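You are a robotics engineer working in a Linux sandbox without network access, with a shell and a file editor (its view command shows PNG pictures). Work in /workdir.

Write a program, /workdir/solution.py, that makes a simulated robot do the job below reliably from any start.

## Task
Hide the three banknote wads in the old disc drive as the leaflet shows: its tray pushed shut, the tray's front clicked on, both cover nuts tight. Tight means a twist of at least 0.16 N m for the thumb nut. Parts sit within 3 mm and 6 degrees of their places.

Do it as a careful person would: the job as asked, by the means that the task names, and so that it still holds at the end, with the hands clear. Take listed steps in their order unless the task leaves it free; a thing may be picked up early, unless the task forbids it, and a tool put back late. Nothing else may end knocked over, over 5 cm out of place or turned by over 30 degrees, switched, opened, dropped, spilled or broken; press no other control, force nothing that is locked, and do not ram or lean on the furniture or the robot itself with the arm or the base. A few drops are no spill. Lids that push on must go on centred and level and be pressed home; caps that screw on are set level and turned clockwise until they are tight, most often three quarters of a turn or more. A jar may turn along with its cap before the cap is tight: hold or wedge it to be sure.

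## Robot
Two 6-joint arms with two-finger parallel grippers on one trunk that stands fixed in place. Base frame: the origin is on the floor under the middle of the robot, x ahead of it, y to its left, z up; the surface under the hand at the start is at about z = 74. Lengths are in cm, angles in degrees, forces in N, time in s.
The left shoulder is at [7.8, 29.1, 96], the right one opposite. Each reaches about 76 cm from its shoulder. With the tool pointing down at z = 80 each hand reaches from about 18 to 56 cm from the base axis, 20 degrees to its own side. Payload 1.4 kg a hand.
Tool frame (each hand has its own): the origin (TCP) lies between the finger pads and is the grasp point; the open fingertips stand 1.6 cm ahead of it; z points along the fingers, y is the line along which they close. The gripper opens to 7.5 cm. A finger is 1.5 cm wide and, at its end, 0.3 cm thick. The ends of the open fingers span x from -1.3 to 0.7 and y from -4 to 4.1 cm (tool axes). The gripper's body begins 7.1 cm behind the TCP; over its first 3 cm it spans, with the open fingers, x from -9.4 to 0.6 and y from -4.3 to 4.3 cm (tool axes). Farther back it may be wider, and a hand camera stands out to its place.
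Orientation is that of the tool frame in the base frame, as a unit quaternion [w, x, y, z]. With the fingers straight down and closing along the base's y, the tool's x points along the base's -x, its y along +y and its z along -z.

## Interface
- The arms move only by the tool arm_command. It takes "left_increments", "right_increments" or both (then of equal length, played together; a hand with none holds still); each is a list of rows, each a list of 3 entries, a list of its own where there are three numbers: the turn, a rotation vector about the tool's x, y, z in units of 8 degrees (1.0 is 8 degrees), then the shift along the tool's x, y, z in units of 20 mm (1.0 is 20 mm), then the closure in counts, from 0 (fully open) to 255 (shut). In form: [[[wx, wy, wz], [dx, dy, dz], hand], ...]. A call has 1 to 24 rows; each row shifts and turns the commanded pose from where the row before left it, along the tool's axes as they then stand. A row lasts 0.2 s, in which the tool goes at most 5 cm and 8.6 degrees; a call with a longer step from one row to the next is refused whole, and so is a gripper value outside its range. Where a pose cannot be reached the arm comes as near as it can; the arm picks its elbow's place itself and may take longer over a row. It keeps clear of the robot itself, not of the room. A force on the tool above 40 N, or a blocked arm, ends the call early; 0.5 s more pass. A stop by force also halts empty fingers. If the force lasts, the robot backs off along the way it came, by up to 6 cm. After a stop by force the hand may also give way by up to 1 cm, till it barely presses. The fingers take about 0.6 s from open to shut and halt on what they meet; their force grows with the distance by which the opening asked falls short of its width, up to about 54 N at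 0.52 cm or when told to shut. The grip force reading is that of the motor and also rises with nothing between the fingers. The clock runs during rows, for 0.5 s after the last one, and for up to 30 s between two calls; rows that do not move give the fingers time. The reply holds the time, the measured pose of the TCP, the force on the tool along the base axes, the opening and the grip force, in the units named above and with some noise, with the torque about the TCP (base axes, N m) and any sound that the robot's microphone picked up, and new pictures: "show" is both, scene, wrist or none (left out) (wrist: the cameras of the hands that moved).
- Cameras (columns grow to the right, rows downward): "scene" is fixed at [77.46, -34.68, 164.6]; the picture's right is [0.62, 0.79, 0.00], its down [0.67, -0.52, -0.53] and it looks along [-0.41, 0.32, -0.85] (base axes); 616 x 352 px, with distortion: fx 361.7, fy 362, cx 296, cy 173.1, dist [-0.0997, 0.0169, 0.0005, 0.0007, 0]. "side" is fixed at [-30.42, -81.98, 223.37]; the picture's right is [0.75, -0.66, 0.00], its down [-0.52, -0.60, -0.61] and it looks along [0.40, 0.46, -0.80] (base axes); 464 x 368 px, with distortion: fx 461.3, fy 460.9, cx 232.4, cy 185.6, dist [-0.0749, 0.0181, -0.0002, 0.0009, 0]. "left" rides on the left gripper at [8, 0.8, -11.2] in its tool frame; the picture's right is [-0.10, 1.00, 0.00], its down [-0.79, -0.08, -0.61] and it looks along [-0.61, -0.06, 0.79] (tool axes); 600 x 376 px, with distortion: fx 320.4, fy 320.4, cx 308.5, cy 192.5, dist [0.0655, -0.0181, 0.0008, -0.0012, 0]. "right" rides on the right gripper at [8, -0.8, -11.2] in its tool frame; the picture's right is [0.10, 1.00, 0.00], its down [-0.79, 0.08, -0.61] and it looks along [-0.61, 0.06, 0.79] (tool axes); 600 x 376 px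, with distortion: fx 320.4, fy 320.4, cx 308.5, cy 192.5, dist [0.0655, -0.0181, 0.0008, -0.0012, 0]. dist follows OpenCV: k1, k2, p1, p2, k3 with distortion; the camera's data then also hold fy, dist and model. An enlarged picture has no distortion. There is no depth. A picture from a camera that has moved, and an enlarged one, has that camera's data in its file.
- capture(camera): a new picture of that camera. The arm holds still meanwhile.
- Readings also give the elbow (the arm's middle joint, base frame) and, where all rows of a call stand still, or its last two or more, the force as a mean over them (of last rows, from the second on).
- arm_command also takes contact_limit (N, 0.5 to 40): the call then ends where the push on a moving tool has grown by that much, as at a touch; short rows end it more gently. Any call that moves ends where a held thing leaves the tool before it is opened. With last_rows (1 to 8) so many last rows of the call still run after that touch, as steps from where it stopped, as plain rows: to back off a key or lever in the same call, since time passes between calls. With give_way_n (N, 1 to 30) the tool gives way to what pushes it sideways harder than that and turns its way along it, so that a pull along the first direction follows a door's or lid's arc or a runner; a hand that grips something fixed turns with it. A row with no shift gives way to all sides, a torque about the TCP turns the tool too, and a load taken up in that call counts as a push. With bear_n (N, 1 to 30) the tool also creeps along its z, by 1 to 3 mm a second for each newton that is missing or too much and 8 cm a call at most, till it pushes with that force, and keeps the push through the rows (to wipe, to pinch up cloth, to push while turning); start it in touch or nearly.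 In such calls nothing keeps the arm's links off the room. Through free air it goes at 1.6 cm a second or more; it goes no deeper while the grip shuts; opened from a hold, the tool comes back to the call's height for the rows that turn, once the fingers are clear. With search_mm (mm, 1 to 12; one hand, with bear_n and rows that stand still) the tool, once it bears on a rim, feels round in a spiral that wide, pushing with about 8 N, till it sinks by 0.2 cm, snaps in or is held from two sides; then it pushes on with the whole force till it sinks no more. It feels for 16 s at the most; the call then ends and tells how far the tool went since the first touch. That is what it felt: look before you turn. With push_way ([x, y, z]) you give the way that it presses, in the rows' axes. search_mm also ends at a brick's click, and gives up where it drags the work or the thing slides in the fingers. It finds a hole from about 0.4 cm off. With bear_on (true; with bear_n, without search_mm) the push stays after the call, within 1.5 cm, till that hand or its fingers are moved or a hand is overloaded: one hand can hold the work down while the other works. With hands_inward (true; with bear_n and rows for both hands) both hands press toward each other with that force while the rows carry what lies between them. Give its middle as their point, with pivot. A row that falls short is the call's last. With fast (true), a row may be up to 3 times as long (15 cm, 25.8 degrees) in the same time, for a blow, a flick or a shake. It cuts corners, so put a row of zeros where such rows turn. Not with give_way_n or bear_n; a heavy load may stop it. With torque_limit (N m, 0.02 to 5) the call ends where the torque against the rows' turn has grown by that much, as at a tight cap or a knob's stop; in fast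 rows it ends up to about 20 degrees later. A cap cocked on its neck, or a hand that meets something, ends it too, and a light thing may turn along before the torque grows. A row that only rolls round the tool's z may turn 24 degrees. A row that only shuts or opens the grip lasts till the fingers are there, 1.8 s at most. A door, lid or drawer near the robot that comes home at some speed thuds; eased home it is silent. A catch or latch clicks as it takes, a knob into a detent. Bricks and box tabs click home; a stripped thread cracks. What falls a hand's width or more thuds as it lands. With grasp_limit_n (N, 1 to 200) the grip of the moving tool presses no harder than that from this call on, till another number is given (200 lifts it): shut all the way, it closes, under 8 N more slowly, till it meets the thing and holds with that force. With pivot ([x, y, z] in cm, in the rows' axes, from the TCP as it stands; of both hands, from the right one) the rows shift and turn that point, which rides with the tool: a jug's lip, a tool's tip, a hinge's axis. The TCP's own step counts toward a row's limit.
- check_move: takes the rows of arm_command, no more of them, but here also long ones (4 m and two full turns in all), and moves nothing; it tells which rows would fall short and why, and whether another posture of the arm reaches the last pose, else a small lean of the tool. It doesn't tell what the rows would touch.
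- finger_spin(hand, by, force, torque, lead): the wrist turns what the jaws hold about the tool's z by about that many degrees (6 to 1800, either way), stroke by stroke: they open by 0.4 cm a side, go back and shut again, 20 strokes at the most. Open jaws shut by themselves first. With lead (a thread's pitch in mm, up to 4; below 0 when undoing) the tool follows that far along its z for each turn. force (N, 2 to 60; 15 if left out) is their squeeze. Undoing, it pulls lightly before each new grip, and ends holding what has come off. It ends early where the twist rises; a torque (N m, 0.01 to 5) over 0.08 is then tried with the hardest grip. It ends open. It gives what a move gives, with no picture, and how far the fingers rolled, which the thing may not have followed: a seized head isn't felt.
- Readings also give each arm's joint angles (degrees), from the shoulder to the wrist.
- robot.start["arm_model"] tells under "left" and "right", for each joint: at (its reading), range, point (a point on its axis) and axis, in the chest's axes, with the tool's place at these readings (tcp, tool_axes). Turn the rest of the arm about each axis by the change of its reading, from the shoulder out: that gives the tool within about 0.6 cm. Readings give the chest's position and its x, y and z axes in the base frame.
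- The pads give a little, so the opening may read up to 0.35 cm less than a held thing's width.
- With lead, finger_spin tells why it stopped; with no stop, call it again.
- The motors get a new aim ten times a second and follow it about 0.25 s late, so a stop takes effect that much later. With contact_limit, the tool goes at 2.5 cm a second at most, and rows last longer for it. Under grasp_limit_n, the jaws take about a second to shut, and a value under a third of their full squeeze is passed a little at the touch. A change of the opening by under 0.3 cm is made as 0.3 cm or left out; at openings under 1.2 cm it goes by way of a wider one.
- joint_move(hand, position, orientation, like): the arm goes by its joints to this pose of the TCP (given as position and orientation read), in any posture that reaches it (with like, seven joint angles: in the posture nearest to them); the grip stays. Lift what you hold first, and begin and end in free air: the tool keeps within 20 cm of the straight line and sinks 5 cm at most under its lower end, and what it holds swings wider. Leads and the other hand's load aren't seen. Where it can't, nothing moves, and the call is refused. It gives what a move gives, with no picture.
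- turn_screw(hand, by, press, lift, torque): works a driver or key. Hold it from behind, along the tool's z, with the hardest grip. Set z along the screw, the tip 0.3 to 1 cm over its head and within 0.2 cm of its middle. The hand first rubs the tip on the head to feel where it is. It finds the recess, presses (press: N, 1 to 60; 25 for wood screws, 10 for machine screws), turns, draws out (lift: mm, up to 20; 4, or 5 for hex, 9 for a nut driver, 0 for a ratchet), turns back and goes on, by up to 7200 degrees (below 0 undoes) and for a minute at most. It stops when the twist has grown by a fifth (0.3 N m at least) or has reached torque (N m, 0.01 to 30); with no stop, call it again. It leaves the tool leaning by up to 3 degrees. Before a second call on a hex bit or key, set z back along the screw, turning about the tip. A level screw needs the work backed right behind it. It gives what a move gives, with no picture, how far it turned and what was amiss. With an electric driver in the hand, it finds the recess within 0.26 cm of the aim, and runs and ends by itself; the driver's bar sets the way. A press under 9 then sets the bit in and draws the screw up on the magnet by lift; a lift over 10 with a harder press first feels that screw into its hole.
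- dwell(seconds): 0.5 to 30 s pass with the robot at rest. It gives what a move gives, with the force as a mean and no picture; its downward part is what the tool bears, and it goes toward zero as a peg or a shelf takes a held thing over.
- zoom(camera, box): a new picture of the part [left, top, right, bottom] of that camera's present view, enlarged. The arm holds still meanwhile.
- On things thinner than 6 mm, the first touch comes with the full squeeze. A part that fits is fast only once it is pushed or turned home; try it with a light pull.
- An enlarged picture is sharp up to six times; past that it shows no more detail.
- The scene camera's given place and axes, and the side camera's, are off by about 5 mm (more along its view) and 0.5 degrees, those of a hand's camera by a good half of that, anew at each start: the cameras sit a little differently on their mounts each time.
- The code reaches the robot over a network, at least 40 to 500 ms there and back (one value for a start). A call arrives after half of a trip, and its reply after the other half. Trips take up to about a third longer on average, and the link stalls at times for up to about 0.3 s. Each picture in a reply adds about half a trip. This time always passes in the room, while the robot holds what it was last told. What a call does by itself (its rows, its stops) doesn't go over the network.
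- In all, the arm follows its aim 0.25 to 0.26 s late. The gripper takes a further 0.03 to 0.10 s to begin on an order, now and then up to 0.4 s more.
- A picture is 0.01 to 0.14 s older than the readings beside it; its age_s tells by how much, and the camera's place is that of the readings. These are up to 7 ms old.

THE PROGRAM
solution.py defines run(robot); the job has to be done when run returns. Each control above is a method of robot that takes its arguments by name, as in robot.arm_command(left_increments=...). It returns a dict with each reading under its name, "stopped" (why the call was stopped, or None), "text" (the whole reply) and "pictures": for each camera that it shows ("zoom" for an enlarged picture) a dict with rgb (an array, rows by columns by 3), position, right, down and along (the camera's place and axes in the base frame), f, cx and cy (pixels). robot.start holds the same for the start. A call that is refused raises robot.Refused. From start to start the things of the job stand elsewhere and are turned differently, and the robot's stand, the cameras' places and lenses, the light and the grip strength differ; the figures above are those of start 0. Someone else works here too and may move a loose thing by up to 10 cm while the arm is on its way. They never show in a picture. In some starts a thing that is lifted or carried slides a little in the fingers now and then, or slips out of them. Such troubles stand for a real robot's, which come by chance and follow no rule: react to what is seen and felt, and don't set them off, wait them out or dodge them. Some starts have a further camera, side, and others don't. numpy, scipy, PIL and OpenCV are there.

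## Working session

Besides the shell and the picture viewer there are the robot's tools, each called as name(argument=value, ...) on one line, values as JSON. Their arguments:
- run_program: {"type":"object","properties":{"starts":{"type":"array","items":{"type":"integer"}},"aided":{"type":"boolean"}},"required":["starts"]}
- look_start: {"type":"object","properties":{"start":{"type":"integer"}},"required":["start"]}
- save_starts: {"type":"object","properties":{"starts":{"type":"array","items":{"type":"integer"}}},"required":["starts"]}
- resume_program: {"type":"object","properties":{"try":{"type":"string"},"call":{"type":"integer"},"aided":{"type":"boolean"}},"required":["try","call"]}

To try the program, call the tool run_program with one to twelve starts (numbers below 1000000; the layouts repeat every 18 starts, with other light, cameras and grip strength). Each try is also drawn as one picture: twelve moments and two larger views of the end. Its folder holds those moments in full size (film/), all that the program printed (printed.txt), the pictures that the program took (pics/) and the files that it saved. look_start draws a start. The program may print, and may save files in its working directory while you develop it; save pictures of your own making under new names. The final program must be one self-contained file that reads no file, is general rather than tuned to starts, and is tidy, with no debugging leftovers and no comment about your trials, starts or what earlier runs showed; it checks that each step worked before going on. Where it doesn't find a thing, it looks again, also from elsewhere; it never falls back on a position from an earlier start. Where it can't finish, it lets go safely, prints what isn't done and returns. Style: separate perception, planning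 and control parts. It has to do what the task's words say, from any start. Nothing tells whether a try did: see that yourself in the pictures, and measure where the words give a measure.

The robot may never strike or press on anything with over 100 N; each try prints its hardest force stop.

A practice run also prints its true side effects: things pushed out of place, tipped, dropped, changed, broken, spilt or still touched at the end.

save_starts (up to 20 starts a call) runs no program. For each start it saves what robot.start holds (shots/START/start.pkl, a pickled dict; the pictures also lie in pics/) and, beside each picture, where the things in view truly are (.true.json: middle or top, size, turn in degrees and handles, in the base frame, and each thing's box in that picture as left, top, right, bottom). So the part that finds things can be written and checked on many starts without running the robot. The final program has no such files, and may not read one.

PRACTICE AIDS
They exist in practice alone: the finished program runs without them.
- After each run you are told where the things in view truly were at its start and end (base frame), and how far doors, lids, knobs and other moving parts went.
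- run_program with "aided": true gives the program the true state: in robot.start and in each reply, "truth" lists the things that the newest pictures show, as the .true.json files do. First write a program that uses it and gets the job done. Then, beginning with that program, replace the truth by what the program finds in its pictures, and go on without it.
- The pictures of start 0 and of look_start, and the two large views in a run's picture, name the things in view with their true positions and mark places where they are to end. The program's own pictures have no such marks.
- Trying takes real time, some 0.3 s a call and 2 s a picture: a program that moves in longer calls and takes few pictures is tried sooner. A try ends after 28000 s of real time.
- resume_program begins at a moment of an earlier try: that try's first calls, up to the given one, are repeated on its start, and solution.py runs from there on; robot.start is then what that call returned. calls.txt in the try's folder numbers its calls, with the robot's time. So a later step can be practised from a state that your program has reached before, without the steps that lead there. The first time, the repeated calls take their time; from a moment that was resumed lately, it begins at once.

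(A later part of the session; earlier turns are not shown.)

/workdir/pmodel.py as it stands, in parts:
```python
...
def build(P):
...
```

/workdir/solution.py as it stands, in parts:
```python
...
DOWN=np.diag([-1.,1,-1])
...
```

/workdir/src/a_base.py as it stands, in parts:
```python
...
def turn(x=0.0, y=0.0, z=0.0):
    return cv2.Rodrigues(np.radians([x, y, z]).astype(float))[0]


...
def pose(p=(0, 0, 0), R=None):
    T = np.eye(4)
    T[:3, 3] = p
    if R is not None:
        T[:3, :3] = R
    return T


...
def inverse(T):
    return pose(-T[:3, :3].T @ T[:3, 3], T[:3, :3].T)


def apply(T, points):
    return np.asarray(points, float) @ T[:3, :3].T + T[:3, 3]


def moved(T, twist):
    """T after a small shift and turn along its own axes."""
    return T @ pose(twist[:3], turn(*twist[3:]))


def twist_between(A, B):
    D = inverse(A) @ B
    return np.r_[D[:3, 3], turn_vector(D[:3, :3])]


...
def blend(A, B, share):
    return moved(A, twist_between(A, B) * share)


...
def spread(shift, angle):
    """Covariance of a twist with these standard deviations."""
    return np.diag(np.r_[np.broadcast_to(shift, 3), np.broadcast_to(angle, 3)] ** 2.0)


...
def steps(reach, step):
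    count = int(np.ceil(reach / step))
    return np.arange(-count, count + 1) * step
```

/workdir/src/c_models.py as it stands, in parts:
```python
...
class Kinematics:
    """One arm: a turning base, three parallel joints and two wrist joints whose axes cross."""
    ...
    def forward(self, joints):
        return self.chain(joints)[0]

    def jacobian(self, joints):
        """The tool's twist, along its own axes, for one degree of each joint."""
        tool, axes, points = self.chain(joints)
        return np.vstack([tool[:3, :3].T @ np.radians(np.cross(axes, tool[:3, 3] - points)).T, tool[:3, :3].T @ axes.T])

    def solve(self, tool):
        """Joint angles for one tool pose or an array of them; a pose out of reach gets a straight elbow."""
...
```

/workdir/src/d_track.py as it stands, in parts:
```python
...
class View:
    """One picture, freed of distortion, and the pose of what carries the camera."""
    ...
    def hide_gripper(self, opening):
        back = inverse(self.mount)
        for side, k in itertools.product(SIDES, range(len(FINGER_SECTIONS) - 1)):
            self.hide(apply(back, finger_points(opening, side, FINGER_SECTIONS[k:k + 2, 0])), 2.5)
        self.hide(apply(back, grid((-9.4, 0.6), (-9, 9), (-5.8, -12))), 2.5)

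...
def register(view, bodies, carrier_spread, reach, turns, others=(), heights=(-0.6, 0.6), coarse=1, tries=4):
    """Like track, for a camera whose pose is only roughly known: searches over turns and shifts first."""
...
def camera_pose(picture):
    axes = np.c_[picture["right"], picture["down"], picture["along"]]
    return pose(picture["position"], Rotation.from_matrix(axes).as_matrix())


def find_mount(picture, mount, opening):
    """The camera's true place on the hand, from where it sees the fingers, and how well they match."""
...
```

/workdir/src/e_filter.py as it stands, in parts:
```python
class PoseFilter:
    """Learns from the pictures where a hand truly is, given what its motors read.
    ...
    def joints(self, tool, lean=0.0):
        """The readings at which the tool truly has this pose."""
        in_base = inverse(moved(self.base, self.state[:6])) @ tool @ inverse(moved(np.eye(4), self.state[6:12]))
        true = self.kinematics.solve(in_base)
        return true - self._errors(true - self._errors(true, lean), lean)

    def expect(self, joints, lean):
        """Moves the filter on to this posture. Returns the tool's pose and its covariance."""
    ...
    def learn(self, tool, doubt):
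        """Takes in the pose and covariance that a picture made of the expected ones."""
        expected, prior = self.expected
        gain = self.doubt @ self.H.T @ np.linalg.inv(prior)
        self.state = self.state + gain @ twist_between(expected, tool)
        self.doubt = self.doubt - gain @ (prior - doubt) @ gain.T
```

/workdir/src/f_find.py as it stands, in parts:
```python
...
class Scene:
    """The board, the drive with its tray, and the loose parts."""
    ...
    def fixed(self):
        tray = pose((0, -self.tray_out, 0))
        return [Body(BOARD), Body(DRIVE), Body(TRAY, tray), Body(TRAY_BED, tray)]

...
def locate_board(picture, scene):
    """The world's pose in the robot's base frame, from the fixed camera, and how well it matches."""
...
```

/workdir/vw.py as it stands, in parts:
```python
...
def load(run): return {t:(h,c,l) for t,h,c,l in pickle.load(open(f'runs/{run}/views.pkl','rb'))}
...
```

View /workdir/v/a.png

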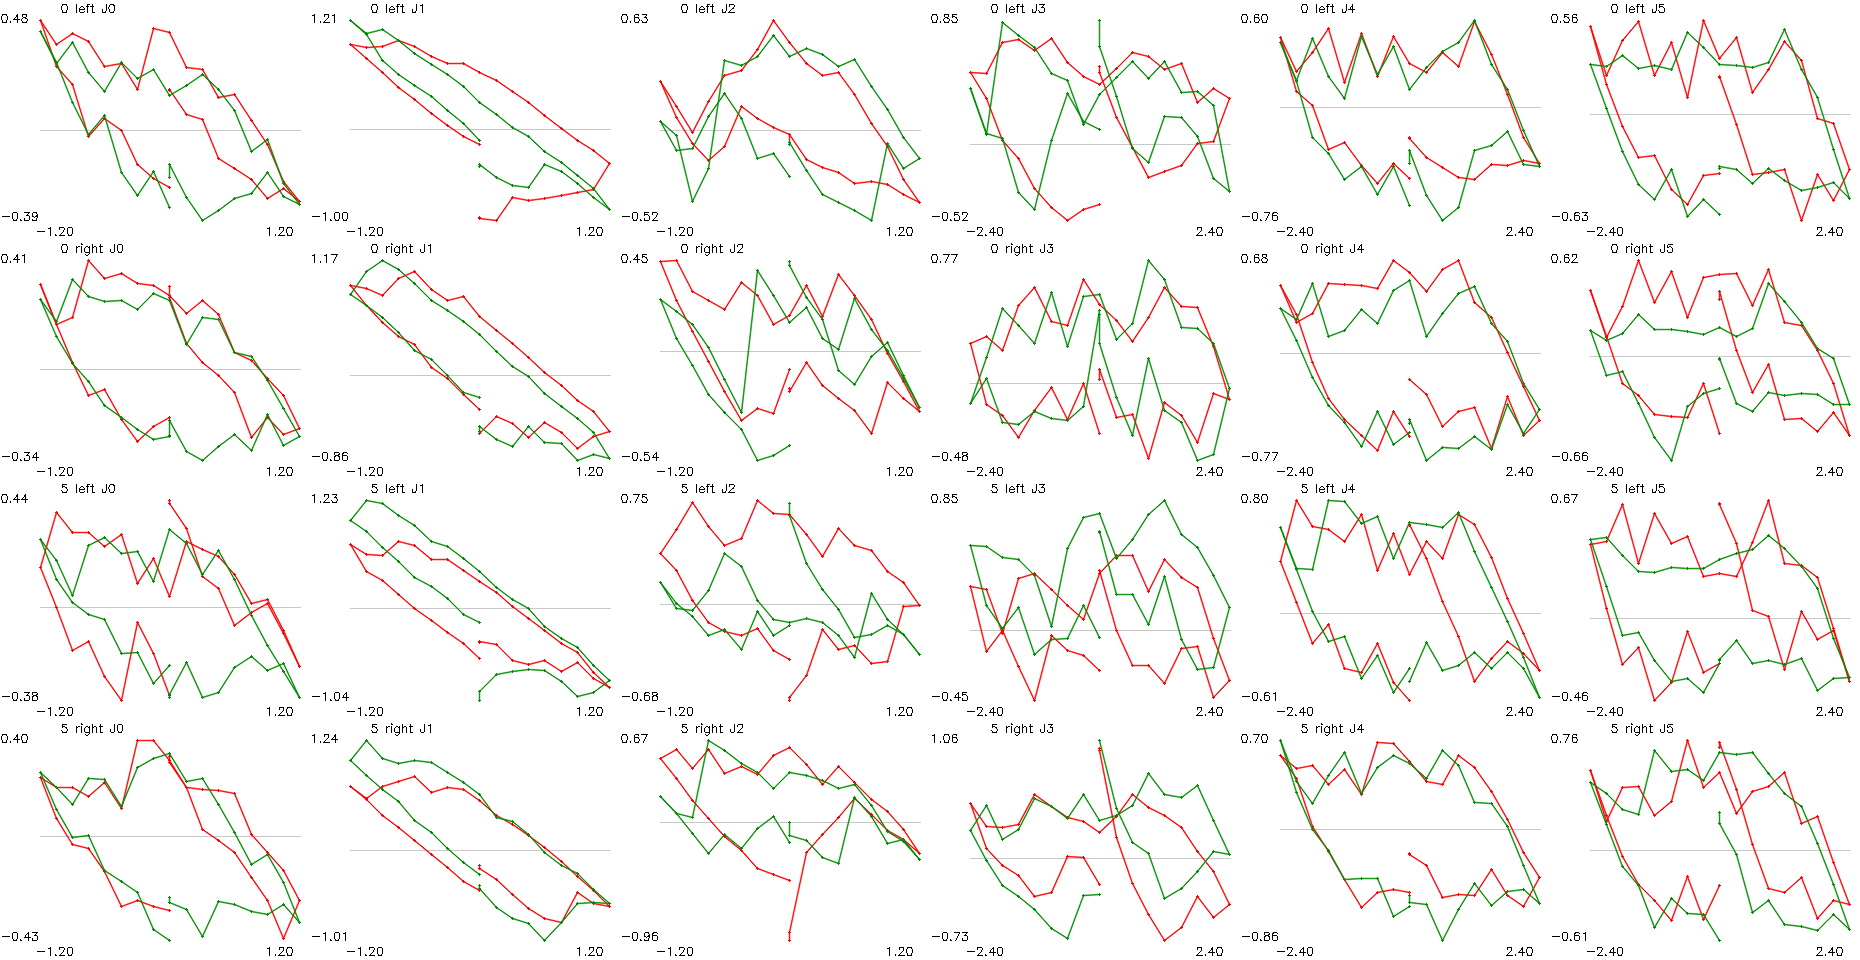

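View /workdir/v/b.png

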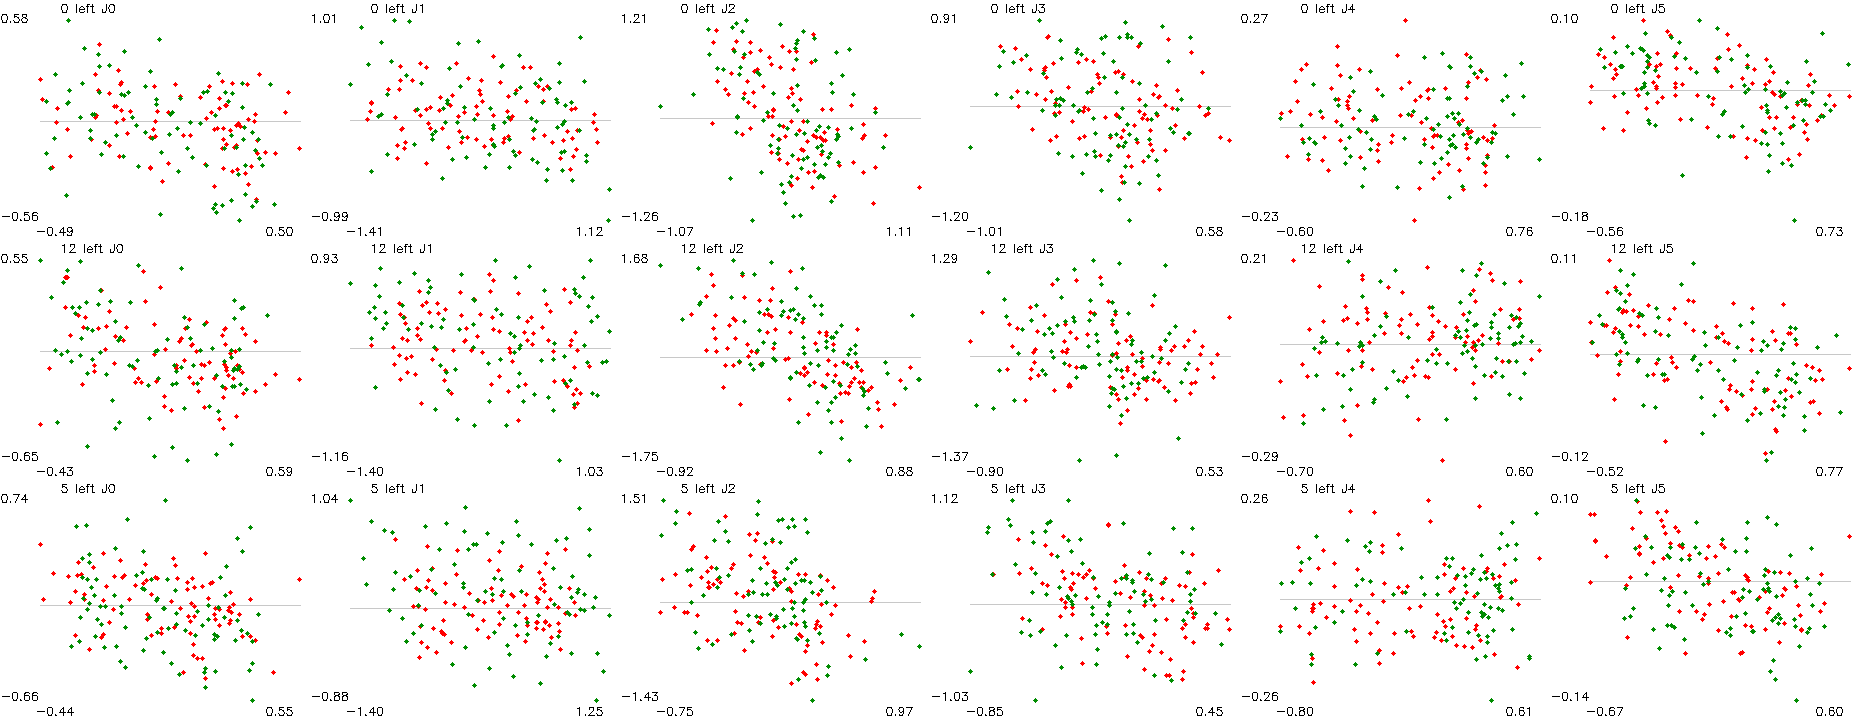

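```bash
cd /workdir && cat > src/h_arm.py <<'EOF'

# ======================================================================================================================
# Control
# ======================================================================================================================

class Arm:
    """Moves one arm along joint paths, leading each joint by its friction, and knows where its tool truly is."""

    PLAY = np.array([0.3, 0.9, 0.4, 0.37, 0.43, 0.38])
    CREEP = np.array([3.5, 15, 3.5, 3.5, 3.5, 3.5])
    EFFORT = np.array([0.5, 0.7, 0.5, 0.12, 0.1, 0.05])
    STIFFNESS = np.radians([80, 80, 80, 40, 10, 10])

    def __init__(self, robot, name, world):
        start = robot.start
        self.robot, self.name = robot, name
        self.kinematics = Kinematics(start["arm_model"][name], pose(start["chest position"], np.transpose(start["chest axes"])))
        self.filter = PoseFilter(self.kinematics, inverse(world))
        self._read(start)
        self.aim, self.band, self.closure = self.joints, np.outer(SIDES, self.PLAY), 0

    def _read(self, reply):
        w, *vector = reply[self.name + "_orientation"]
        self.read_pose = pose(reply[self.name + "_position"], Rotation.from_quat([*vector, w]).as_matrix())
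        self.joints = self.kinematics.solve(self.read_pose)
        self.opening, self.squeeze = reply[self.name + "_opening"], reply[self.name + "_grip_force"]
        self.reply = reply

    @property
    def lean(self):
        return np.clip((self.aim - self.joints) / self.PLAY, -1, 1)

    @property
    def tool(self):
        return self.filter.tool(self.joints, self.lean)

    def send(self, aims, pace=1.0, **options):
        """Commands these joint aims one after the other."""
        poses = [self.kinematics.forward(self.aim)]
        for aim in aims:
            twist = twist_between(poses[-1], self.kinematics.forward(aim))
            count = int(max(np.linalg.norm(twist[:3]) / 3.5, np.linalg.norm(twist[3:]) / 7) / pace) + 1
            poses += list(self.kinematics.forward(np.linspace(self.aim, aim, count + 1)[1:]))
            self.aim = aim
        twists = [twist_between(a, b) for a, b in zip(poses, poses[1:])]
        rows = [[list(twist[3:] / 8), list(twist[:3] / 2), self.closure] for twist in twists]
        for first in range(0, len(rows), 24):
            self._read(self.robot.arm_command(**{self.name + "_increments": rows[first:first + 24]}, **options))
            if self.reply["stopped"]:
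                self.aim = self.joints
                return False
        return True

    def follow(self, postures, pace=1.0):
        """Goes through these postures in free air."""
        (low, high), before = self.band, self.joints
        lag, aims = np.clip(self.aim - before, low - 0.4, high + 0.4), []
        for step, posture in zip(np.diff(np.vstack([before, postures]), axis=0), postures):
            onward = np.where(step > 0, lag > high, lag < low) & (abs(step) < 0.5)
            lag = np.where(onward, lag, np.clip(np.clip(lag, low, high) + step * self.CREEP, low, high))
            aims.append(posture + lag)
        return self.send(aims, pace)

    def nudge(self, twist):
        """A small move along the tool's axes, made with the light joints where the turn that this costs is small."""
        weights = np.r_[np.full(3, 1.0), np.full(3, 0.1)]
        J = self.kinematics.jacobian(self.joints) * weights[:, None]
        effort = self.EFFORT * np.exp(-np.linalg.norm(twist * weights) / 0.15)
        step = np.linalg.solve(J.T @ J + np.diag(effort ** 2 + 1e-5), J.T @ (twist * weights))
        return self.follow([self.joints + step])

    def settle(self, target, within=0.04, tries=8):
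        """Brings the tool to a nearby pose. Returns whether it got there."""
        for _ in range(tries):
            twist = twist_between(self.tool, target)
            if np.linalg.norm(twist[:3]) < within and np.linalg.norm(twist[3:]) < 0.4 + 5 * within:
                return True
            self.nudge(twist)
        return False

    def glide(self, target, pace=1.0):
        """Goes to a pose in a straight line."""
        start = self.tool
        twist = twist_between(start, target)
        count = int(max(np.linalg.norm(twist[:3]) / 1.5, np.linalg.norm(twist[3:]) / 5) / pace) + 1
        shares = np.arange(1, count + 1) / count
        return self.follow(self.filter.joints(np.array([blend(start, target, share) for share in shares])))

    def grip(self, opening, **options):
        self.closure = int(np.clip(round(255 * (1 - opening / WIDEST)), 0, 255))
        return self.send([self.aim], **options)
EOF
cat > exp/debug.py <<'EOF'


import pickle as _pickle, traceback as _tb
np.set_printoptions(suppress=True, precision=2, linewidth=200)
LOG = []
def read_pose(r,h):
    q=r[h+'_orientation'];return pose(r[h+'_position'],Rotation.from_quat([*q[1:],q[0]]).as_matrix())
class _Recorder:
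    def __init__(self, robot): self._r = robot; self.start = robot.start; self.Refused = robot.Refused; self.calls = []
    def __getattr__(self, name):
        def call(**kw):
            r = getattr(self._r, name)(**kw); self.calls.append((name, kw, r)); return r
        return call
_inner_run = run
def run(robot):
    rec = _Recorder(robot)
    try: _inner_run(rec)
    except Exception: print(_tb.format_exc())
    _pickle.dump((dict(robot.start), rec.calls, LOG), open('rec.pkl', 'wb'))
EOF
cat > build.sh <<'EOF'
#!/bin/bash
# build.sh [experiment files]: solution.py = src + extra files
cd /workdir && cat src/*.py "$@" > solution.py && python3 -c "import ast;ast.parse(open('solution.py').read())" && wc -l solution.py
EOF
chmod +x build.sh
cat > exp/touch.py <<'EOF'

def run(robot):
    scene = Scene([])
    world, m = locate_board(robot.start['pictures']['scene'], scene)
    arm = Arm(robot, 'right', world); left = Arm(robot, 'left', world)
    left.glide(inverse(world) @ pose((26, 28, 100), DOWN))
    pic = robot.start['pictures']['right']
    mount, _ = find_mount(pic, inverse(arm.read_pose) @ camera_pose(pic), arm.opening)
    def look(pic=None, wide=False, learn=True):
        pic = pic or robot.capture(camera='right')['pictures']['right']
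        E, S = arm.filter.expect(arm.joints, arm.lean)
        v = View(pic, E, mount); v.hide_gripper(arm.opening); B = scene.fixed()
        B[0].spread = spread((.1, .1, .02), (.05, .05, .4))
        if wide: m = register(v, B, S, 7, steps(9, 3), heights=(-2, 0, 2), coarse=2, tries=5)
        elif not learn: m = register(v, B, S + spread(.2, 1), 1.5, [0])
        else: m = register(v, B, S, 1.5, [0])
        d = twist_between(E, v.carrier)
        print('   look', round(m, 2), 'innov', d, 'prior', np.sqrt(np.diag(S)), 'post', np.sqrt(np.diag(v.doubt)))
        if learn and m > .45: arm.filter.learn(v.carrier, v.doubt)
        LOG.append(('look', arm.joints, arm.aim, E, v.carrier))
    look(pic, True)
    rng = np.random.default_rng(0)
    for pitch, opening in ((0, 0), (25, 0), (0, 5)):
        R = turn(y=-pitch) @ DOWN
        tip = lambda x, y, z: pose((x, y, z), R) @ pose((-.64 * (pitch > 0), 0, -1.4))
        arm.grip(opening)
        arm.glide(tip(0, -1, 9)); look()
        arm.glide(tip(0, -1, 4)); look()
        for k in range(6):
            T = tip(*(np.array([0, -1, 1.5]) + rng.normal(size=3) * .3))
            n = len(robot.calls); ok = arm.settle(T)
            print('settle', ok, len(robot.calls) - n, twist_between(arm.tool, T))
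            if k % 2: look()
        for z in np.arange(1.0, -0.3, -0.15):
            arm.nudge(twist_between(arm.tool, tip(0, -1, z)))
            print('down %.2f' % z, apply(arm.tool, (.64 * (pitch > 0), 0, 1.4)), arm.aim - arm.joints, arm.reply['right_contact_force'])
        look(learn=False)
        q0, lag0 = arm.joints, np.clip(arm.aim - arm.joints, *arm.band)
        for F in (2, 4, 8, 12, 16, 20, 12, 4):
            J = arm.kinematics.jacobian(q0); Rt = arm.tool[:3, :3]; f = Rt.T @ (0, 0, -F)
            tau = J.T @ np.r_[f / 100 * 180 / np.pi, np.cross((0, 0, .014), f)]
            arm.send([q0 + lag0 + tau / arm.STIFFNESS] * 4)
            print('press', F, apply(arm.tool, (.64 * (pitch > 0), 0, 1.4)), arm.aim - arm.joints, arm.joints - q0, arm.reply['right_contact_force'], arm.reply['right_wrist_torque'], arm.reply['stopped'])
            LOG.append(('press', arm.joints, arm.aim, arm.reply['right_contact_force'], arm.reply['right_wrist_torque']))
            if F in (8, 20): look(learn=False)
        arm.glide(tip(0, -1, 3)); look()
        arm.glide(tip(0, -1, 9))
EOF
./build.sh exp/touch.py exp/debug.py
```

```text
1053 solution.py
```

run_program(starts=[0])

```text
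start 0: the program ran to its end; ended at 197 s after 234 calls; force stops 0; side effects: none; picture: runs/011_start0/film.png
truly, at the start (base frame, cm): green banknote wad middle [30.6, 33.5, 75.3], turned -90.0 degrees; green banknote wad middle [30.6, 24.5, 75.3], turned -90.0 degrees; dummy circuit card middle [47.3, -30.5, 76.1], turned -90.0 degrees; slim banknote wad middle [32.3, -30.0, 75.8], turned -90.0 degrees; drive cover middle [45.3, 28.1, 76.1], turned -90.0 degrees; tray front middle [28.8, 4.8, 75.4], turned 13.0 degrees; thumb nut middle [29.3, -10.5, 75.5], turned -90.0 degrees; thumb nut middle [30.8, -17.9, 75.5], turned 38.0 degrees; old drive tray middle [43.3, -12.8, 78.0], slid to 12.5 (shut 0.0, open 12.5); blue parts board middle [39.8, 0.0, 74.8], turned -90.0 degrees; old disc drive middle [43.3, 3.0, 77.3], turned -90.0 degrees; disc drive leaflet middle [70.6, 3.1, 87.3], turned -91.0 degrees
truly, at the end (base frame, cm): green banknote wad middle [30.6, 33.5, 75.3], turned -90.0 degrees; green banknote wad middle [30.6, 24.5, 75.3], turned -90.0 degrees; dummy circuit card middle [47.3, -30.5, 76.1], turned -90.0 degrees; slim banknote wad middle [32.3, -30.0, 75.8], turned -90.0 degrees; drive cover middle [45.3, 28.1, 76.1], turned -90.0 degrees; tray front middle [28.8, 4.8, 75.4], turned 13.0 degrees; thumb nut middle [29.3, -10.5, 75.5], turned -90.0 degrees; thumb nut middle [30.8, -17.9, 75.5], turned 38.0 degrees; old disc drive middle [43.3, 3.0, 77.3], turned -90.0 degrees; blue parts board middle [39.8, 0.0, 74.8], turned -90.0 degrees; old drive tray middle [43.3, -12.8, 78.0], slid to 12.5 (shut 0.0, open 12.5); disc drive leaflet middle [70.6, 3.1, 87.3], turned -91.0 degrees
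truly, parts that move: old drive tray slides from 0 (shut) to 125 (open) mm: 125 at the start, 125 to 125 on the way, 125 at the end
01 0.01 0.01 0.07 0.07 0.05]
down 1.00 [ 0.09 -0.65  1.09] [-0.29  1.09 -0.37 -0.11 -0.16 -0.1 ] [0.7, -0.1, 0.6]
down 0.85 [-0.07 -1.18  0.86] [-0.25  0.79  0.59 -0.34 -0.22  0.32] [-2.2, -1.3, 0.3]
down 0.70 [ 0.06 -1.13  0.41] [ 0.05  0.6   0.54 -0.17 -0.28 -0.01] [2.2, 1.5, 2.8]
down 0.55 [-0.1  -1.16  0.65] [ 0.21 -0.77  0.19 -0.39 -0.33 -0.1 ] [2.5, 1.5, -1.2]
down 0.40 [-0.03 -1.06  0.36] [ 0.36  0.99 -0.09 -0.12 -0.19  0.46] [-4.6, -4.8, 1.0]
down 0.25 [ 0.04 -0.99  0.39] [ 0.39  0.61  1.16 -1.14  0.31  0.4 ] [1.9, -0.5, 1.9]
down 0.10 [ 0.04 -0.99  0.37] [ 0.42  1.53  0.17 -0.51  0.43  0.1 ] [3.1, 2.5, 4.8]
down -0.05 [ 0.04 -1.    0.35] [ 0.45  1.67  0.56 -0.8   0.45 -0.21] [2.4, 1.7, 6.1]
down -0.20 [ 0.02 -0.99  0.34] [ 0.46  1.71  0.83 -1.11  0.47 -0.19] [-0.3, -1.2, 5.6]
   look 0.78 innov [-0.01 -0.02 -0.03  0.09 -0.02 -0.03] prior [0.05 0.05 0.05 0.15 0.15 0.14] post [0.01 0.01 0.01 0.1  0.11 0.06]
press 2 [ 0.01 -1.03  0.35] [ 0.24  1.61  0.69 -0.53  0.5  -0.12] [ 0.04 -0.03  0.02  0.06  0.25 -0.07] [-0.7, -1.3, 3.9] [0.06, 0.03, -0.04] None
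press 4 [-0.01 -1.06  0.31] [ 0.25  2.47  0.53 -0.34  0.8  -0.11] [ 0.03 -0.22  0.49 -0.22  0.25 -0.08] [-0.9, -0.6, 5.1] [0.09, 0.03, -0.03] None
press 8 [-0.02 -1.02  0.26] [ 0.18  4.21  0.28  0.11  1.27 -0.16] [ 0.09 -0.61  1.36 -0.87  0.39 -0.03] [3.4, 3.1, 10.2] [-0.25, 0.07, 0.03] None
   look 0.77 innov [-0.06 -0.02 -0.12 -0.19  0.01  0.1 ] prior [0.07 0.07 0.06 0.17 0.17 0.16] post [0.01 0.01 0.01 0.09 0.11 0.06]
press 12 [-0.07 -1.05  0.17] [ 0.17  4.95  1.91 -0.77  1.82 -0.16] [ 0.09  0.01  0.36 -0.17  0.43 -0.02] [2.7, 0.5, 13.4] [0.34, 0.05, -0.04] None
press 16 [-0.06 -1.06  0.1 ] [ 0.17  5.82  3.29 -1.46  2.4  -0.14] [ 0.08  0.48 -0.41  0.29  0.45 -0.03] [1.4, 0.2, 15.8] [0.39, 0.03, -0.06] None
press 20 [-0.11 -1.12  0.03] [ 0.2   7.04  3.94 -1.78  3.14 -0.08] [ 0.04  0.6  -0.46  0.39  0.31 -0.07] [-0.5, -1.1, 19.1] [0.48, -0.03, -0.02] None
   look 0.77 innov [-0.13  0.07 -0.34 -0.31 -0.25  0.09] prior [0.08 0.08 0.07 0.19 0.19 0.18] post [0.01 0.01 0.01 0.09 0.11 0.06]
press 12 [-0.04 -1.09  0.16] [ 0.24  4.9   1.9  -0.83  2.   -0.07] [ 0.02  0.03  0.35 -0.17  0.27 -0.1 ] [1.7, 1.2, 13.3] [-0.2, 0.02, -0.05] None
press 4 [-0.02 -1.04  0.3 ] [ 0.26  2.62  0.21 -0.11  0.88 -0.1 ] [ 0.03 -0.37  0.81 -0.46  0.16 -0.09] [2.8, 1.8, 6.0] [-0.13, 0.03, 0.05] None
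   look 0.77 innov [-0.01  0.07 -0.01 -0.06 -0.07 -0.13] prior [0.09 0.09 0.09 0.21 0.23 0.21] post [0.01 0.01 0.01 0.07 0.07 0.06]
```

```bash
cd /workdir && cat runs/011_start0/printed.txt; ls -la runs/011_start0
```

```text
   look 0.73 innov [ 0.95  0.28  0.08 -0.77  0.37 -0.95] prior [1.85 1.81 1.5  3.07 3.75 3.16] post [0.06 0.06 0.06 0.11 0.18 0.1 ]
   look 0.86 innov [-0.29 -0.38  0.23 -0.    0.2   0.15] prior [0.56 0.44 0.99 0.89 1.11 0.43] post [0.02 0.02 0.01 0.11 0.13 0.07]
   look 0.78 innov [ 0.01 -0.05 -0.01  0.12 -0.   -0.  ] prior [0.14 0.12 0.17 0.3  0.36 0.2 ] post [0.01 0.01 0.01 0.08 0.09 0.06]
settle False 8 [-0.11  0.13 -0.34 -0.29 -0.26  0.34]
settle False 8 [-0.   -0.22  0.32  0.13 -0.16  0.34]
   look 0.76 innov [-0.04 -0.04  0.14  0.17 -0.08  0.09] prior [0.1  0.1  0.09 0.21 0.22 0.2 ] post [0.01 0.01 0.01 0.07 0.09 0.06]
settle False 8 [-0.05  0.12 -0.34 -0.18 -0.06  0.05]
settle False 8 [-0.12 -0.06  0.06  0.    0.33  0.39]
   look 0.73 innov [ 0.04 -0.04  0.05 -0.01  0.18  0.08] prior [0.11 0.1  0.12 0.24 0.27 0.21] post [0.01 0.01 0.01 0.08 0.09 0.06]
settle False 8 [ 0.08  0.18 -0.3  -0.4  -0.4  -0.26]
settle False 8 [ 0.02 -0.09  0.32 -0.16 -0.02 -0.13]
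   look 0.74 innov [-0.07  0.04 -0.09 -0.13 -0.18 -0.03] prior [0.09 0.08 0.09 0.19 0.21 0.19] post [0.01 0.01 0.01 0.07 0.08 0.06]
down 1.00 [ 0.39 -0.79  1.02] [-0.11  0.71  0.09 -0.11 -0.02 -0.02] [-5.4, -4.0, 0.9]
down 0.85 [-0.31 -1.17  0.58] [ 0.18  0.54  0.35 -0.12  0.2   0.28] [2.6, 0.0, -0.1]
down 0.70 [-0.01 -1.14  0.55] [-0.07 -0.06 -1.84  0.88 -0.14 -0.15] [-4.7, -3.4, -1.8]
down 0.55 [ 0.29 -0.58  0.66] [ 0.1   0.11 -0.8   0.69 -0.14  0.  ] [2.1, 1.7, -0.2]
down 0.40 [ 0.02 -1.06  0.6 ] [ 0.08  0.86 -0.06 -0.07  0.6   0.22] [-0.1, 0.7, 0.1]
down 0.25 [-0.03 -0.91  0.37] [ 0.16  1.4  -0.26  0.04  0.53 -0.37] [2.2, 0.3, 4.5]
down 0.10 [ 0.07 -1.02  0.36] [-0.16  1.48  0.44 -0.67  0.34 -0.51] [-2.4, -2.0, 2.3]
down -0.05 [ 0.03 -0.9   0.4 ] [ 0.02  1.94  0.24 -0.74  0.39 -0.43] [4.1, 3.3, 6.3]
down -0.20 [ 0.17 -1.02  0.42] [-0.08  1.24  0.37 -1.57  0.35 -0.02] [3.8, 2.1, 5.4]
   look 0.72 innov [ 0.22  0.08  0.05  0.13  0.25 -0.2 ] prior [0.07 0.07 0.09 0.15 0.16 0.16] post [0.01 0.01 0.01 0.1  0.11 0.06]
press 2 [ 0.08 -1.08  0.35] [-0.05  2.17 -0.55  0.25  0.75  0.02] [-0.04 -0.59  1.23 -0.71 -0.09 -0.04] [0.0, -0.2, 2.8] [0.0, 0.04, 0.02] None
press 4 [ 0.04 -1.06  0.28] [-0.17  3.01 -0.71  0.48  0.91 -0.09] [ 0.06 -0.75  1.7  -1.04  0.07  0.06] [1.2, -0.1, 7.1] [0.03, 0.0, 0.02] None
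press 8 [ 0.08 -1.14  0.23] [-0.09  4.44 -0.35  0.48  1.52  0.01] [-0.03 -0.83  1.96 -1.23  0.07 -0.03] [0.9, 1.2, 9.4] [-0.03, 0.04, -0.02] None
   look 0.73 innov [ 0.13  0.19 -0.14 -0.06  0.1  -0.19] prior [0.08 0.08 0.07 0.18 0.2  0.18] post [0.01 0.01 0.01 0.09 0.11 0.06]
press 12 [ 0.1  -1.14  0.21] [-0.11  4.57  2.52 -1.21  2.09 -0.01] [-0.02  0.4  -0.28  0.27  0.13 -0.02] [1.7, 1.9, 14.0] [-0.03, 0.04, 0.01] None
press 16 [ 0.08 -1.17  0.1 ] [-0.14  5.82  3.04 -1.34  2.61  0.  ] [-0.01  0.48 -0.19  0.18  0.22 -0.01] [1.5, 2.6, 16.9] [0.02, -0.01, 0.03] None
press 20 [ 0.03 -1.19  0.06] [-0.17  7.91  2.08 -0.56  3.21 -0.  ] [ 0.   -0.27  1.38 -0.81  0.2   0.01] [-0.1, 0.1, 19.5] [0.05, 0.06, -0.04] None
   look 0.72 innov [ 0.08  0.23 -0.31 -0.33 -0.03 -0.18] prior [0.09 0.09 0.1  0.18 0.2  0.19] post [0.01 0.01 0.01 0.09 0.11 0.06]
press 12 [ 0.07 -1.15  0.21] [-0.08  4.49  2.63 -1.38  2.13 -0.08] [-0.05  0.47 -0.4   0.42  0.06  0.07] [0.5, 1.7, 13.5] [0.0, -0.07, 0.02] None
press 4 [ 0.04 -1.01  0.35] [-0.19  1.94  1.38 -0.98  0.94 -0.11] [ 0.09  0.31 -0.4   0.41  0.04  0.09] [-3.0, -1.7, 4.9] [0.05, -0.06, 0.0] None
   look 0.76 innov [ 0.14  0.13  0.07  0.07  0.07 -0.2 ] prior [0.11 0.1  0.11 0.23 0.25 0.22] post [0.01 0.01 0.01 0.07 0.08 0.06]
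   look 0.72 innov [ 0.15 -0.04  0.08  0.03  0.28 -0.22] prior [0.23 0.2  0.15 0.47 0.46 0.37] post [0.02 0.03 0.02 0.14 0.13 0.08]
   look 0.66 innov [-0.11 -0.03  0.01 -0.05 -0.05  0.07] prior [0.13 0.11 0.09 0.26 0.26 0.23] post [0.01 0.01 0.01 0.09 0.08 0.07]
settle False 8 [ 0.11  0.04 -0.02 -0.08  0.29 -0.  ]
settle False 8 [ 0.12 -0.02  0.06 -0.02  0.1  -0.09]
   look 0.63 innov [ 0.09  0.1  -0.04 -0.12  0.06 -0.18] prior [0.1  0.1  0.06 0.18 0.17 0.19] post [0.01 0.01 0.01 0.08 0.06 0.06]
settle False 8 [ 0.06 -0.05 -0.   -0.05  0.38 -0.03]
settle True 4 [-0.03 -0.02  0.01 -0.12 -0.23  0.18]
   look 0.63 innov [-0.01 -0.    0.02 -0.05  0.02  0.04] prior [0.08 0.07 0.06 0.17 0.16 0.16] post [0.01 0.01 0.02 0.08 0.06 0.06]
settle False 8 [ 0.1  -0.02  0.11  0.01 -0.17 -0.12]
settle False 8 [-0.14  0.12 -0.09 -0.29 -0.    0.35]
   look 0.62 innov [-0.11 -0.01 -0.   -0.05 -0.04  0.07] prior [0.06 0.05 0.04 0.13 0.13 0.15] post [0.01 0.01 0.01 0.07 0.06 0.06]
down 1.00 [ 0.27 -0.87  1.36] [ 0.27  1.13  0.41 -0.18 -0.44  0.42] [0.2, 1.7, 1.4]
down 0.85 [-0.26 -1.01  0.36] [ 0.2   0.54  0.48 -0.45 -0.32  0.21] [-0.5, -1.9, 3.4]
down 0.70 [-0.14 -1.18  0.4 ] [-0.   -1.05  0.27 -0.37  0.48 -0.09] [0.6, 0.7, 0.0]
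down 0.55 [-0.11 -1.1   0.41] [ 0.23 -1.09 -0.21 -0.35  0.61  0.29] [1.0, 1.4, -1.5]
down 0.40 [ 0.06 -0.9   0.48] [ 0.14 -0.29 -0.18 -0.22  0.19  0.01] [0.4, -0.8, -0.6]
down 0.25 [ 0.11 -0.91  0.38] [-0.16  0.99  0.13 -0.11 -0.42  0.01] [-1.1, -1.0, 1.7]
down 0.10 [ 0.08 -0.85  0.4 ] [-0.32  1.28  0.46 -0.33 -0.57 -0.48] [-0.2, 0.9, 2.9]
down -0.05 [ 0.08 -0.85  0.38] [-0.42  1.42  0.48 -0.47 -0.71 -0.59] [-0.6, 0.2, 4.3]
down -0.20 [ 0.09 -0.86  0.36] [-0.51  1.58  0.5  -0.72 -0.84 -0.68] [-2.3, -1.7, 5.1]
   look 0.55 innov [ 0.02  0.03 -0.04 -0.12  0.16 -0.13] prior [0.09 0.08 0.05 0.17 0.17 0.17] post [0.02 0.02 0.02 0.13 0.09 0.1 ]
press 2 [ 0.07 -0.85  0.36] [-0.3   1.54  0.9  -0.38 -0.64 -0.41] [-0.    0.04 -0.11  0.15 -0.07  0.02] [-1.9, -1.1, 5.1] [-0.05, 0.0, -0.05] None
press 4 [ 0.07 -0.86  0.33] [-0.3   2.2   1.24 -0.17 -0.91 -0.4 ] [-0.01  0.06 -0.07  0.09 -0.08  0.02] [-0.4, -0.3, 8.5] [-0.04, 0.04, -0.01] None
press 8 [ 0.04 -0.86  0.27] [-0.28  3.57  1.84  0.33 -1.22 -0.06] [-0.04  0.05  0.11 -0.11 -0.32 -0.33] [-1.3, 0.3, 10.9] [-0.03, 0.02, -0.04] None
   look 0.55 innov [-0.06  0.02 -0.09 -0.   -0.05 -0.06] prior [0.1  0.09 0.05 0.19 0.2  0.16] post [0.02 0.01 0.02 0.13 0.09 0.1 ]
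press 12 [-0.03 -0.83  0.19] [-0.34  4.84  2.61  0.61 -1.69 -0.14] [ 0.    0.14  0.12 -0.11 -0.38 -0.26] [-2.1, -0.9, 14.9] [-0.05, 0.04, -0.02] None
press 16 [-0.06 -0.84  0.1 ] [-0.36  6.11  3.34  1.01 -2.06  0.31] [-0.01  0.24  0.15 -0.22 -0.53 -0.71] [-2.7, 0.0, 19.9] [-0.09, 0.04, 0.01] None
press 20 [-0.14 -0.89 -0.01] [-0.34  7.53  3.7   1.61 -2.44  0.32] [-0.04  0.17  0.56 -0.55 -0.7  -0.72] [-2.3, -0.4, 23.7] [-0.07, 0.04, 0.0] None
   look 0.55 innov [-0.33  0.06 -0.27 -0.01 -0.55  0.1 ] prior [0.11 0.09 0.06 0.2  0.21 0.18] post [0.02 0.02 0.02 0.13 0.09 0.11]
press 12 [ 0.01 -0.83  0.16] [-0.33  4.75  2.68  0.64 -1.59  0.13] [-0.03  0.23  0.04 -0.16 -0.43 -0.53] [-2.8, -2.5, 15.0] [0.0, 0.01, 0.02] None
press 4 [ 0.14 -0.85  0.33] [-0.23  2.26  1.1   0.19 -0.59  0.37] [-0.08  0.01  0.07 -0.28 -0.39 -0.75] [-2.8, -2.2, 6.8] [-0.05, -0.03, -0.03] None
   look 0.65 innov [ 0.03 -0.02 -0.    0.02  0.11 -0.02] prior [0.11 0.1  0.07 0.22 0.22 0.22] post [0.01 0.01 0.01 0.08 0.06 0.06]
   look 0.82 innov [0.12 0.   0.06 0.19 0.18 0.02] prior [0.15 0.15 0.14 0.35 0.38 0.33] post [0.01 0.02 0.01 0.08 0.09 0.06]
   look 0.8 innov [-0.06  0.02 -0.07 -0.07 -0.13  0.02] prior [0.09 0.09 0.08 0.21 0.21 0.2 ] post [0.01 0.01 0.01 0.07 0.08 0.06]
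settle False 8 [-0.17  0.21  0.06 -0.46 -0.36 -0.13]
settle False 8 [-0.11  0.   -0.31 -0.21 -0.24  0.22]
   look 0.78 innov [-0.05 -0.1   0.03  0.12 -0.03  0.12] prior [0.07 0.07 0.06 0.16 0.17 0.19] post [0.01 0.01 0.01 0.07 0.08 0.06]
settle False 8 [-0.2  -0.01  0.2  -0.34 -0.31  0.2 ]
settle False 8 [ 0.19 -0.15  0.43  0.28  0.53 -0.03]
   look 0.77 innov [ 0.01 -0.    0.01 -0.01  0.03 -0.06] prior [0.06 0.06 0.05 0.14 0.14 0.14] post [0.01 0.01 0.01 0.07 0.07 0.05]
settle False 8 [-0.42  0.4  -0.88 -0.92 -1.11 -0.37]
settle False 8 [-0.01  0.    0.25 -0.15 -0.04 -0.06]
   look 0.75 innov [ 0.01  0.02  0.01 -0.05  0.    0.03] prior [0.08 0.08 0.08 0.19 0.2  0.19] post [0.01 0.01 0.01 0.07 0.07 0.05]
down 1.00 [ 0.09 -0.65  1.09] [-0.29  1.09 -0.37 -0.11 -0.16 -0.1 ] [0.7, -0.1, 0.6]
down 0.85 [-0.07 -1.18  0.86] [-0.25  0.79  0.59 -0.34 -0.22  0.32] [-2.2, -1.3, 0.3]
down 0.70 [ 0.06 -1.13  0.41] [ 0.05  0.6   0.54 -0.17 -0.28 -0.01] [2.2, 1.5, 2.8]
down 0.55 [-0.1  -1.16  0.65] [ 0.21 -0.77  0.19 -0.39 -0.33 -0.1 ] [2.5, 1.5, -1.2]
down 0.40 [-0.03 -1.06  0.36] [ 0.36  0.99 -0.09 -0.12 -0.19  0.46] [-4.6, -4.8, 1.0]
down 0.25 [ 0.04 -0.99  0.39] [ 0.39  0.61  1.16 -1.14  0.31  0.4 ] [1.9, -0.5, 1.9]
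down 0.10 [ 0.04 -0.99  0.37] [ 0.42  1.53  0.17 -0.51  0.43  0.1 ] [3.1, 2.5, 4.8]
down -0.05 [ 0.04 -1.    0.35] [ 0.45  1.67  0.56 -0.8   0.45 -0.21] [2.4, 1.7, 6.1]
down -0.20 [ 0.02 -0.99  0.34] [ 0.46  1.71  0.83 -1.11  0.47 -0.19] [-0.3, -1.2, 5.6]
   look 0.78 innov [-0.01 -0.02 -0.03  0.09 -0.02 -0.03] prior [0.05 0.05 0.05 0.15 0.15 0.14] post [0.01 0.01 0.01 0.1  0.11 0.06]
press 2 [ 0.01 -1.03  0.35] [ 0.24  1.61  0.69 -0.53  0.5  -0.12] [ 0.04 -0.03  0.02  0.06  0.25 -0.07] [-0.7, -1.3, 3.9] [0.06, 0.03, -0.04] None
press 4 [-0.01 -1.06  0.31] [ 0.25  2.47  0.53 -0.34  0.8  -0.11] [ 0.03 -0.22  0.49 -0.22  0.25 -0.08] [-0.9, -0.6, 5.1] [0.09, 0.03, -0.03] None
press 8 [-0.02 -1.02  0.26] [ 0.18  4.21  0.28  0.11  1.27 -0.16] [ 0.09 -0.61  1.36 -0.87  0.39 -0.03] [3.4, 3.1, 10.2] [-0.25, 0.07, 0.03] None
   look 0.77 innov [-0.06 -0.02 -0.12 -0.19  0.01  0.1 ] prior [0.07 0.07 0.06 0.17 0.17 0.16] post [0.01 0.01 0.01 0.09 0.11 0.06]
press 12 [-0.07 -1.05  0.17] [ 0.17  4.95  1.91 -0.77  1.82 -0.16] [ 0.09  0.01  0.36 -0.17  0.43 -0.02] [2.7, 0.5, 13.4] [0.34, 0.05, -0.04] None
press 16 [-0.06 -1.06  0.1 ] [ 0.17  5.82  3.29 -1.46  2.4  -0.14] [ 0.08  0.48 -0.41  0.29  0.45 -0.03] [1.4, 0.2, 15.8] [0.39, 0.03, -0.06] None
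press 20 [-0.11 -1.12  0.03] [ 0.2   7.04  3.94 -1.78  3.14 -0.08] [ 0.04  0.6  -0.46  0.39  0.31 -0.07] [-0.5, -1.1, 19.1] [0.48, -0.03, -0.02] None
   look 0.77 innov [-0.13  0.07 -0.34 -0.31 -0.25  0.09] prior [0.08 0.08 0.07 0.19 0.19 0.18] post [0.01 0.01 0.01 0.09 0.11 0.06]
press 12 [-0.04 -1.09  0.16] [ 0.24  4.9   1.9  -0.83  2.   -0.07] [ 0.02  0.03  0.35 -0.17  0.27 -0.1 ] [1.7, 1.2, 13.3] [-0.2, 0.02, -0.05] None
press 4 [-0.02 -1.04  0.3 ] [ 0.26  2.62  0.21 -0.11  0.88 -0.1 ] [ 0.03 -0.37  0.81 -0.46  0.16 -0.09] [2.8, 1.8, 6.0] [-0.13, 0.03, 0.05] None
   look 0.77 innov [-0.01  0.07 -0.01 -0.06 -0.07 -0.13] prior [0.09 0.09 0.09 0.21 0.23 0.21] post [0.01 0.01 0.01 0.07 0.07 0.06]
total 22084
drwxr-xr-x  4 agent agent     4096 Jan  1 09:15 .
drwxr-xr-x 15 agent agent     4096 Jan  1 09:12 ..
-rw-r--r--  1 agent agent     5282 Jan  1  1970 calls.txt
drwxr-xr-x  2 agent agent     4096 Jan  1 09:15 film
-rw-r--r--  1 agent agent  1241126 Jan  1  1970 film.png
drwxr-xr-x  2 agent agent     4096 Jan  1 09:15 pics
-rw-r--r--  1 agent agent    10475 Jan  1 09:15 printed.txt
-rw-r--r--  1 agent agent 21271805 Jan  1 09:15 rec.pkl
-rw-r--r--  1 agent agent    55012 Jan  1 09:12 solution.py
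```

```bash
cd /workdir && cat > an4.py <<'EOF'
from dev import *
def series(run,h):
    st,calls,LOG=pickle.load(open(f'runs/{run}/rec.pkl','rb'))
    K=Kinematics(st['arm_model'][h],pose(st['chest position'],np.transpose(st['chest axes'])))
    T=read_pose(st,h);out=[]
    for n,(name,kw,r) in enumerate(calls):
        rows=kw.get(h+'_increments',[])
        for w,d,g in rows: T=moved(T,np.r_[np.array(d)*2,np.array(w)*8])
        out.append((n+1,name,len(rows),K.solve(T),K.solve(read_pose(r,h)),np.array(r[h+'_joint angles'])[K.used],r['time_s'] if 'time_s' in r else 0))
    return out
if __name__=='__main__':
    S=series(sys.argv[1],sys.argv[2])
    for a,b in list(zip(S,S[1:]))[int(sys.argv[3]):int(sys.argv[4])]:
        print(b[0],b[1][:3],b[2],'dA',b[3]-a[3],'dq',b[4]-a[4],'lag',b[3]-b[4],'rd',b[5]-b[4])
    print(b[4])
EOF
OMP_NUM_THREADS=1 python3 an4.py 011_start0 right 78 140
```

```text
Traceback (most recent call last):
  File "/workdir/an4.py", line 12, in <module>
    S=series(sys.argv[1],sys.argv[2])
  File "/workdir/an4.py", line 9, in series
    out.append((n+1,name,len(rows),K.solve(T),K.solve(read_pose(r,h)),np.array(r[h+'_joint angles'])[K.used],r['time_s'] if 'time_s' in r else 0))
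                                                      ~~~~~~~~~^^^^^
  File "/workdir/dev.py", line 7, in read_pose
    q=r[h+'_orientation'];return pose(r[h+'_position'],Rotation.from_quat([*q[1:],q[0]]).as_matrix())
      ~^^^^^^^^^^^^^^^^^^
KeyError: 'right_orientation'
```

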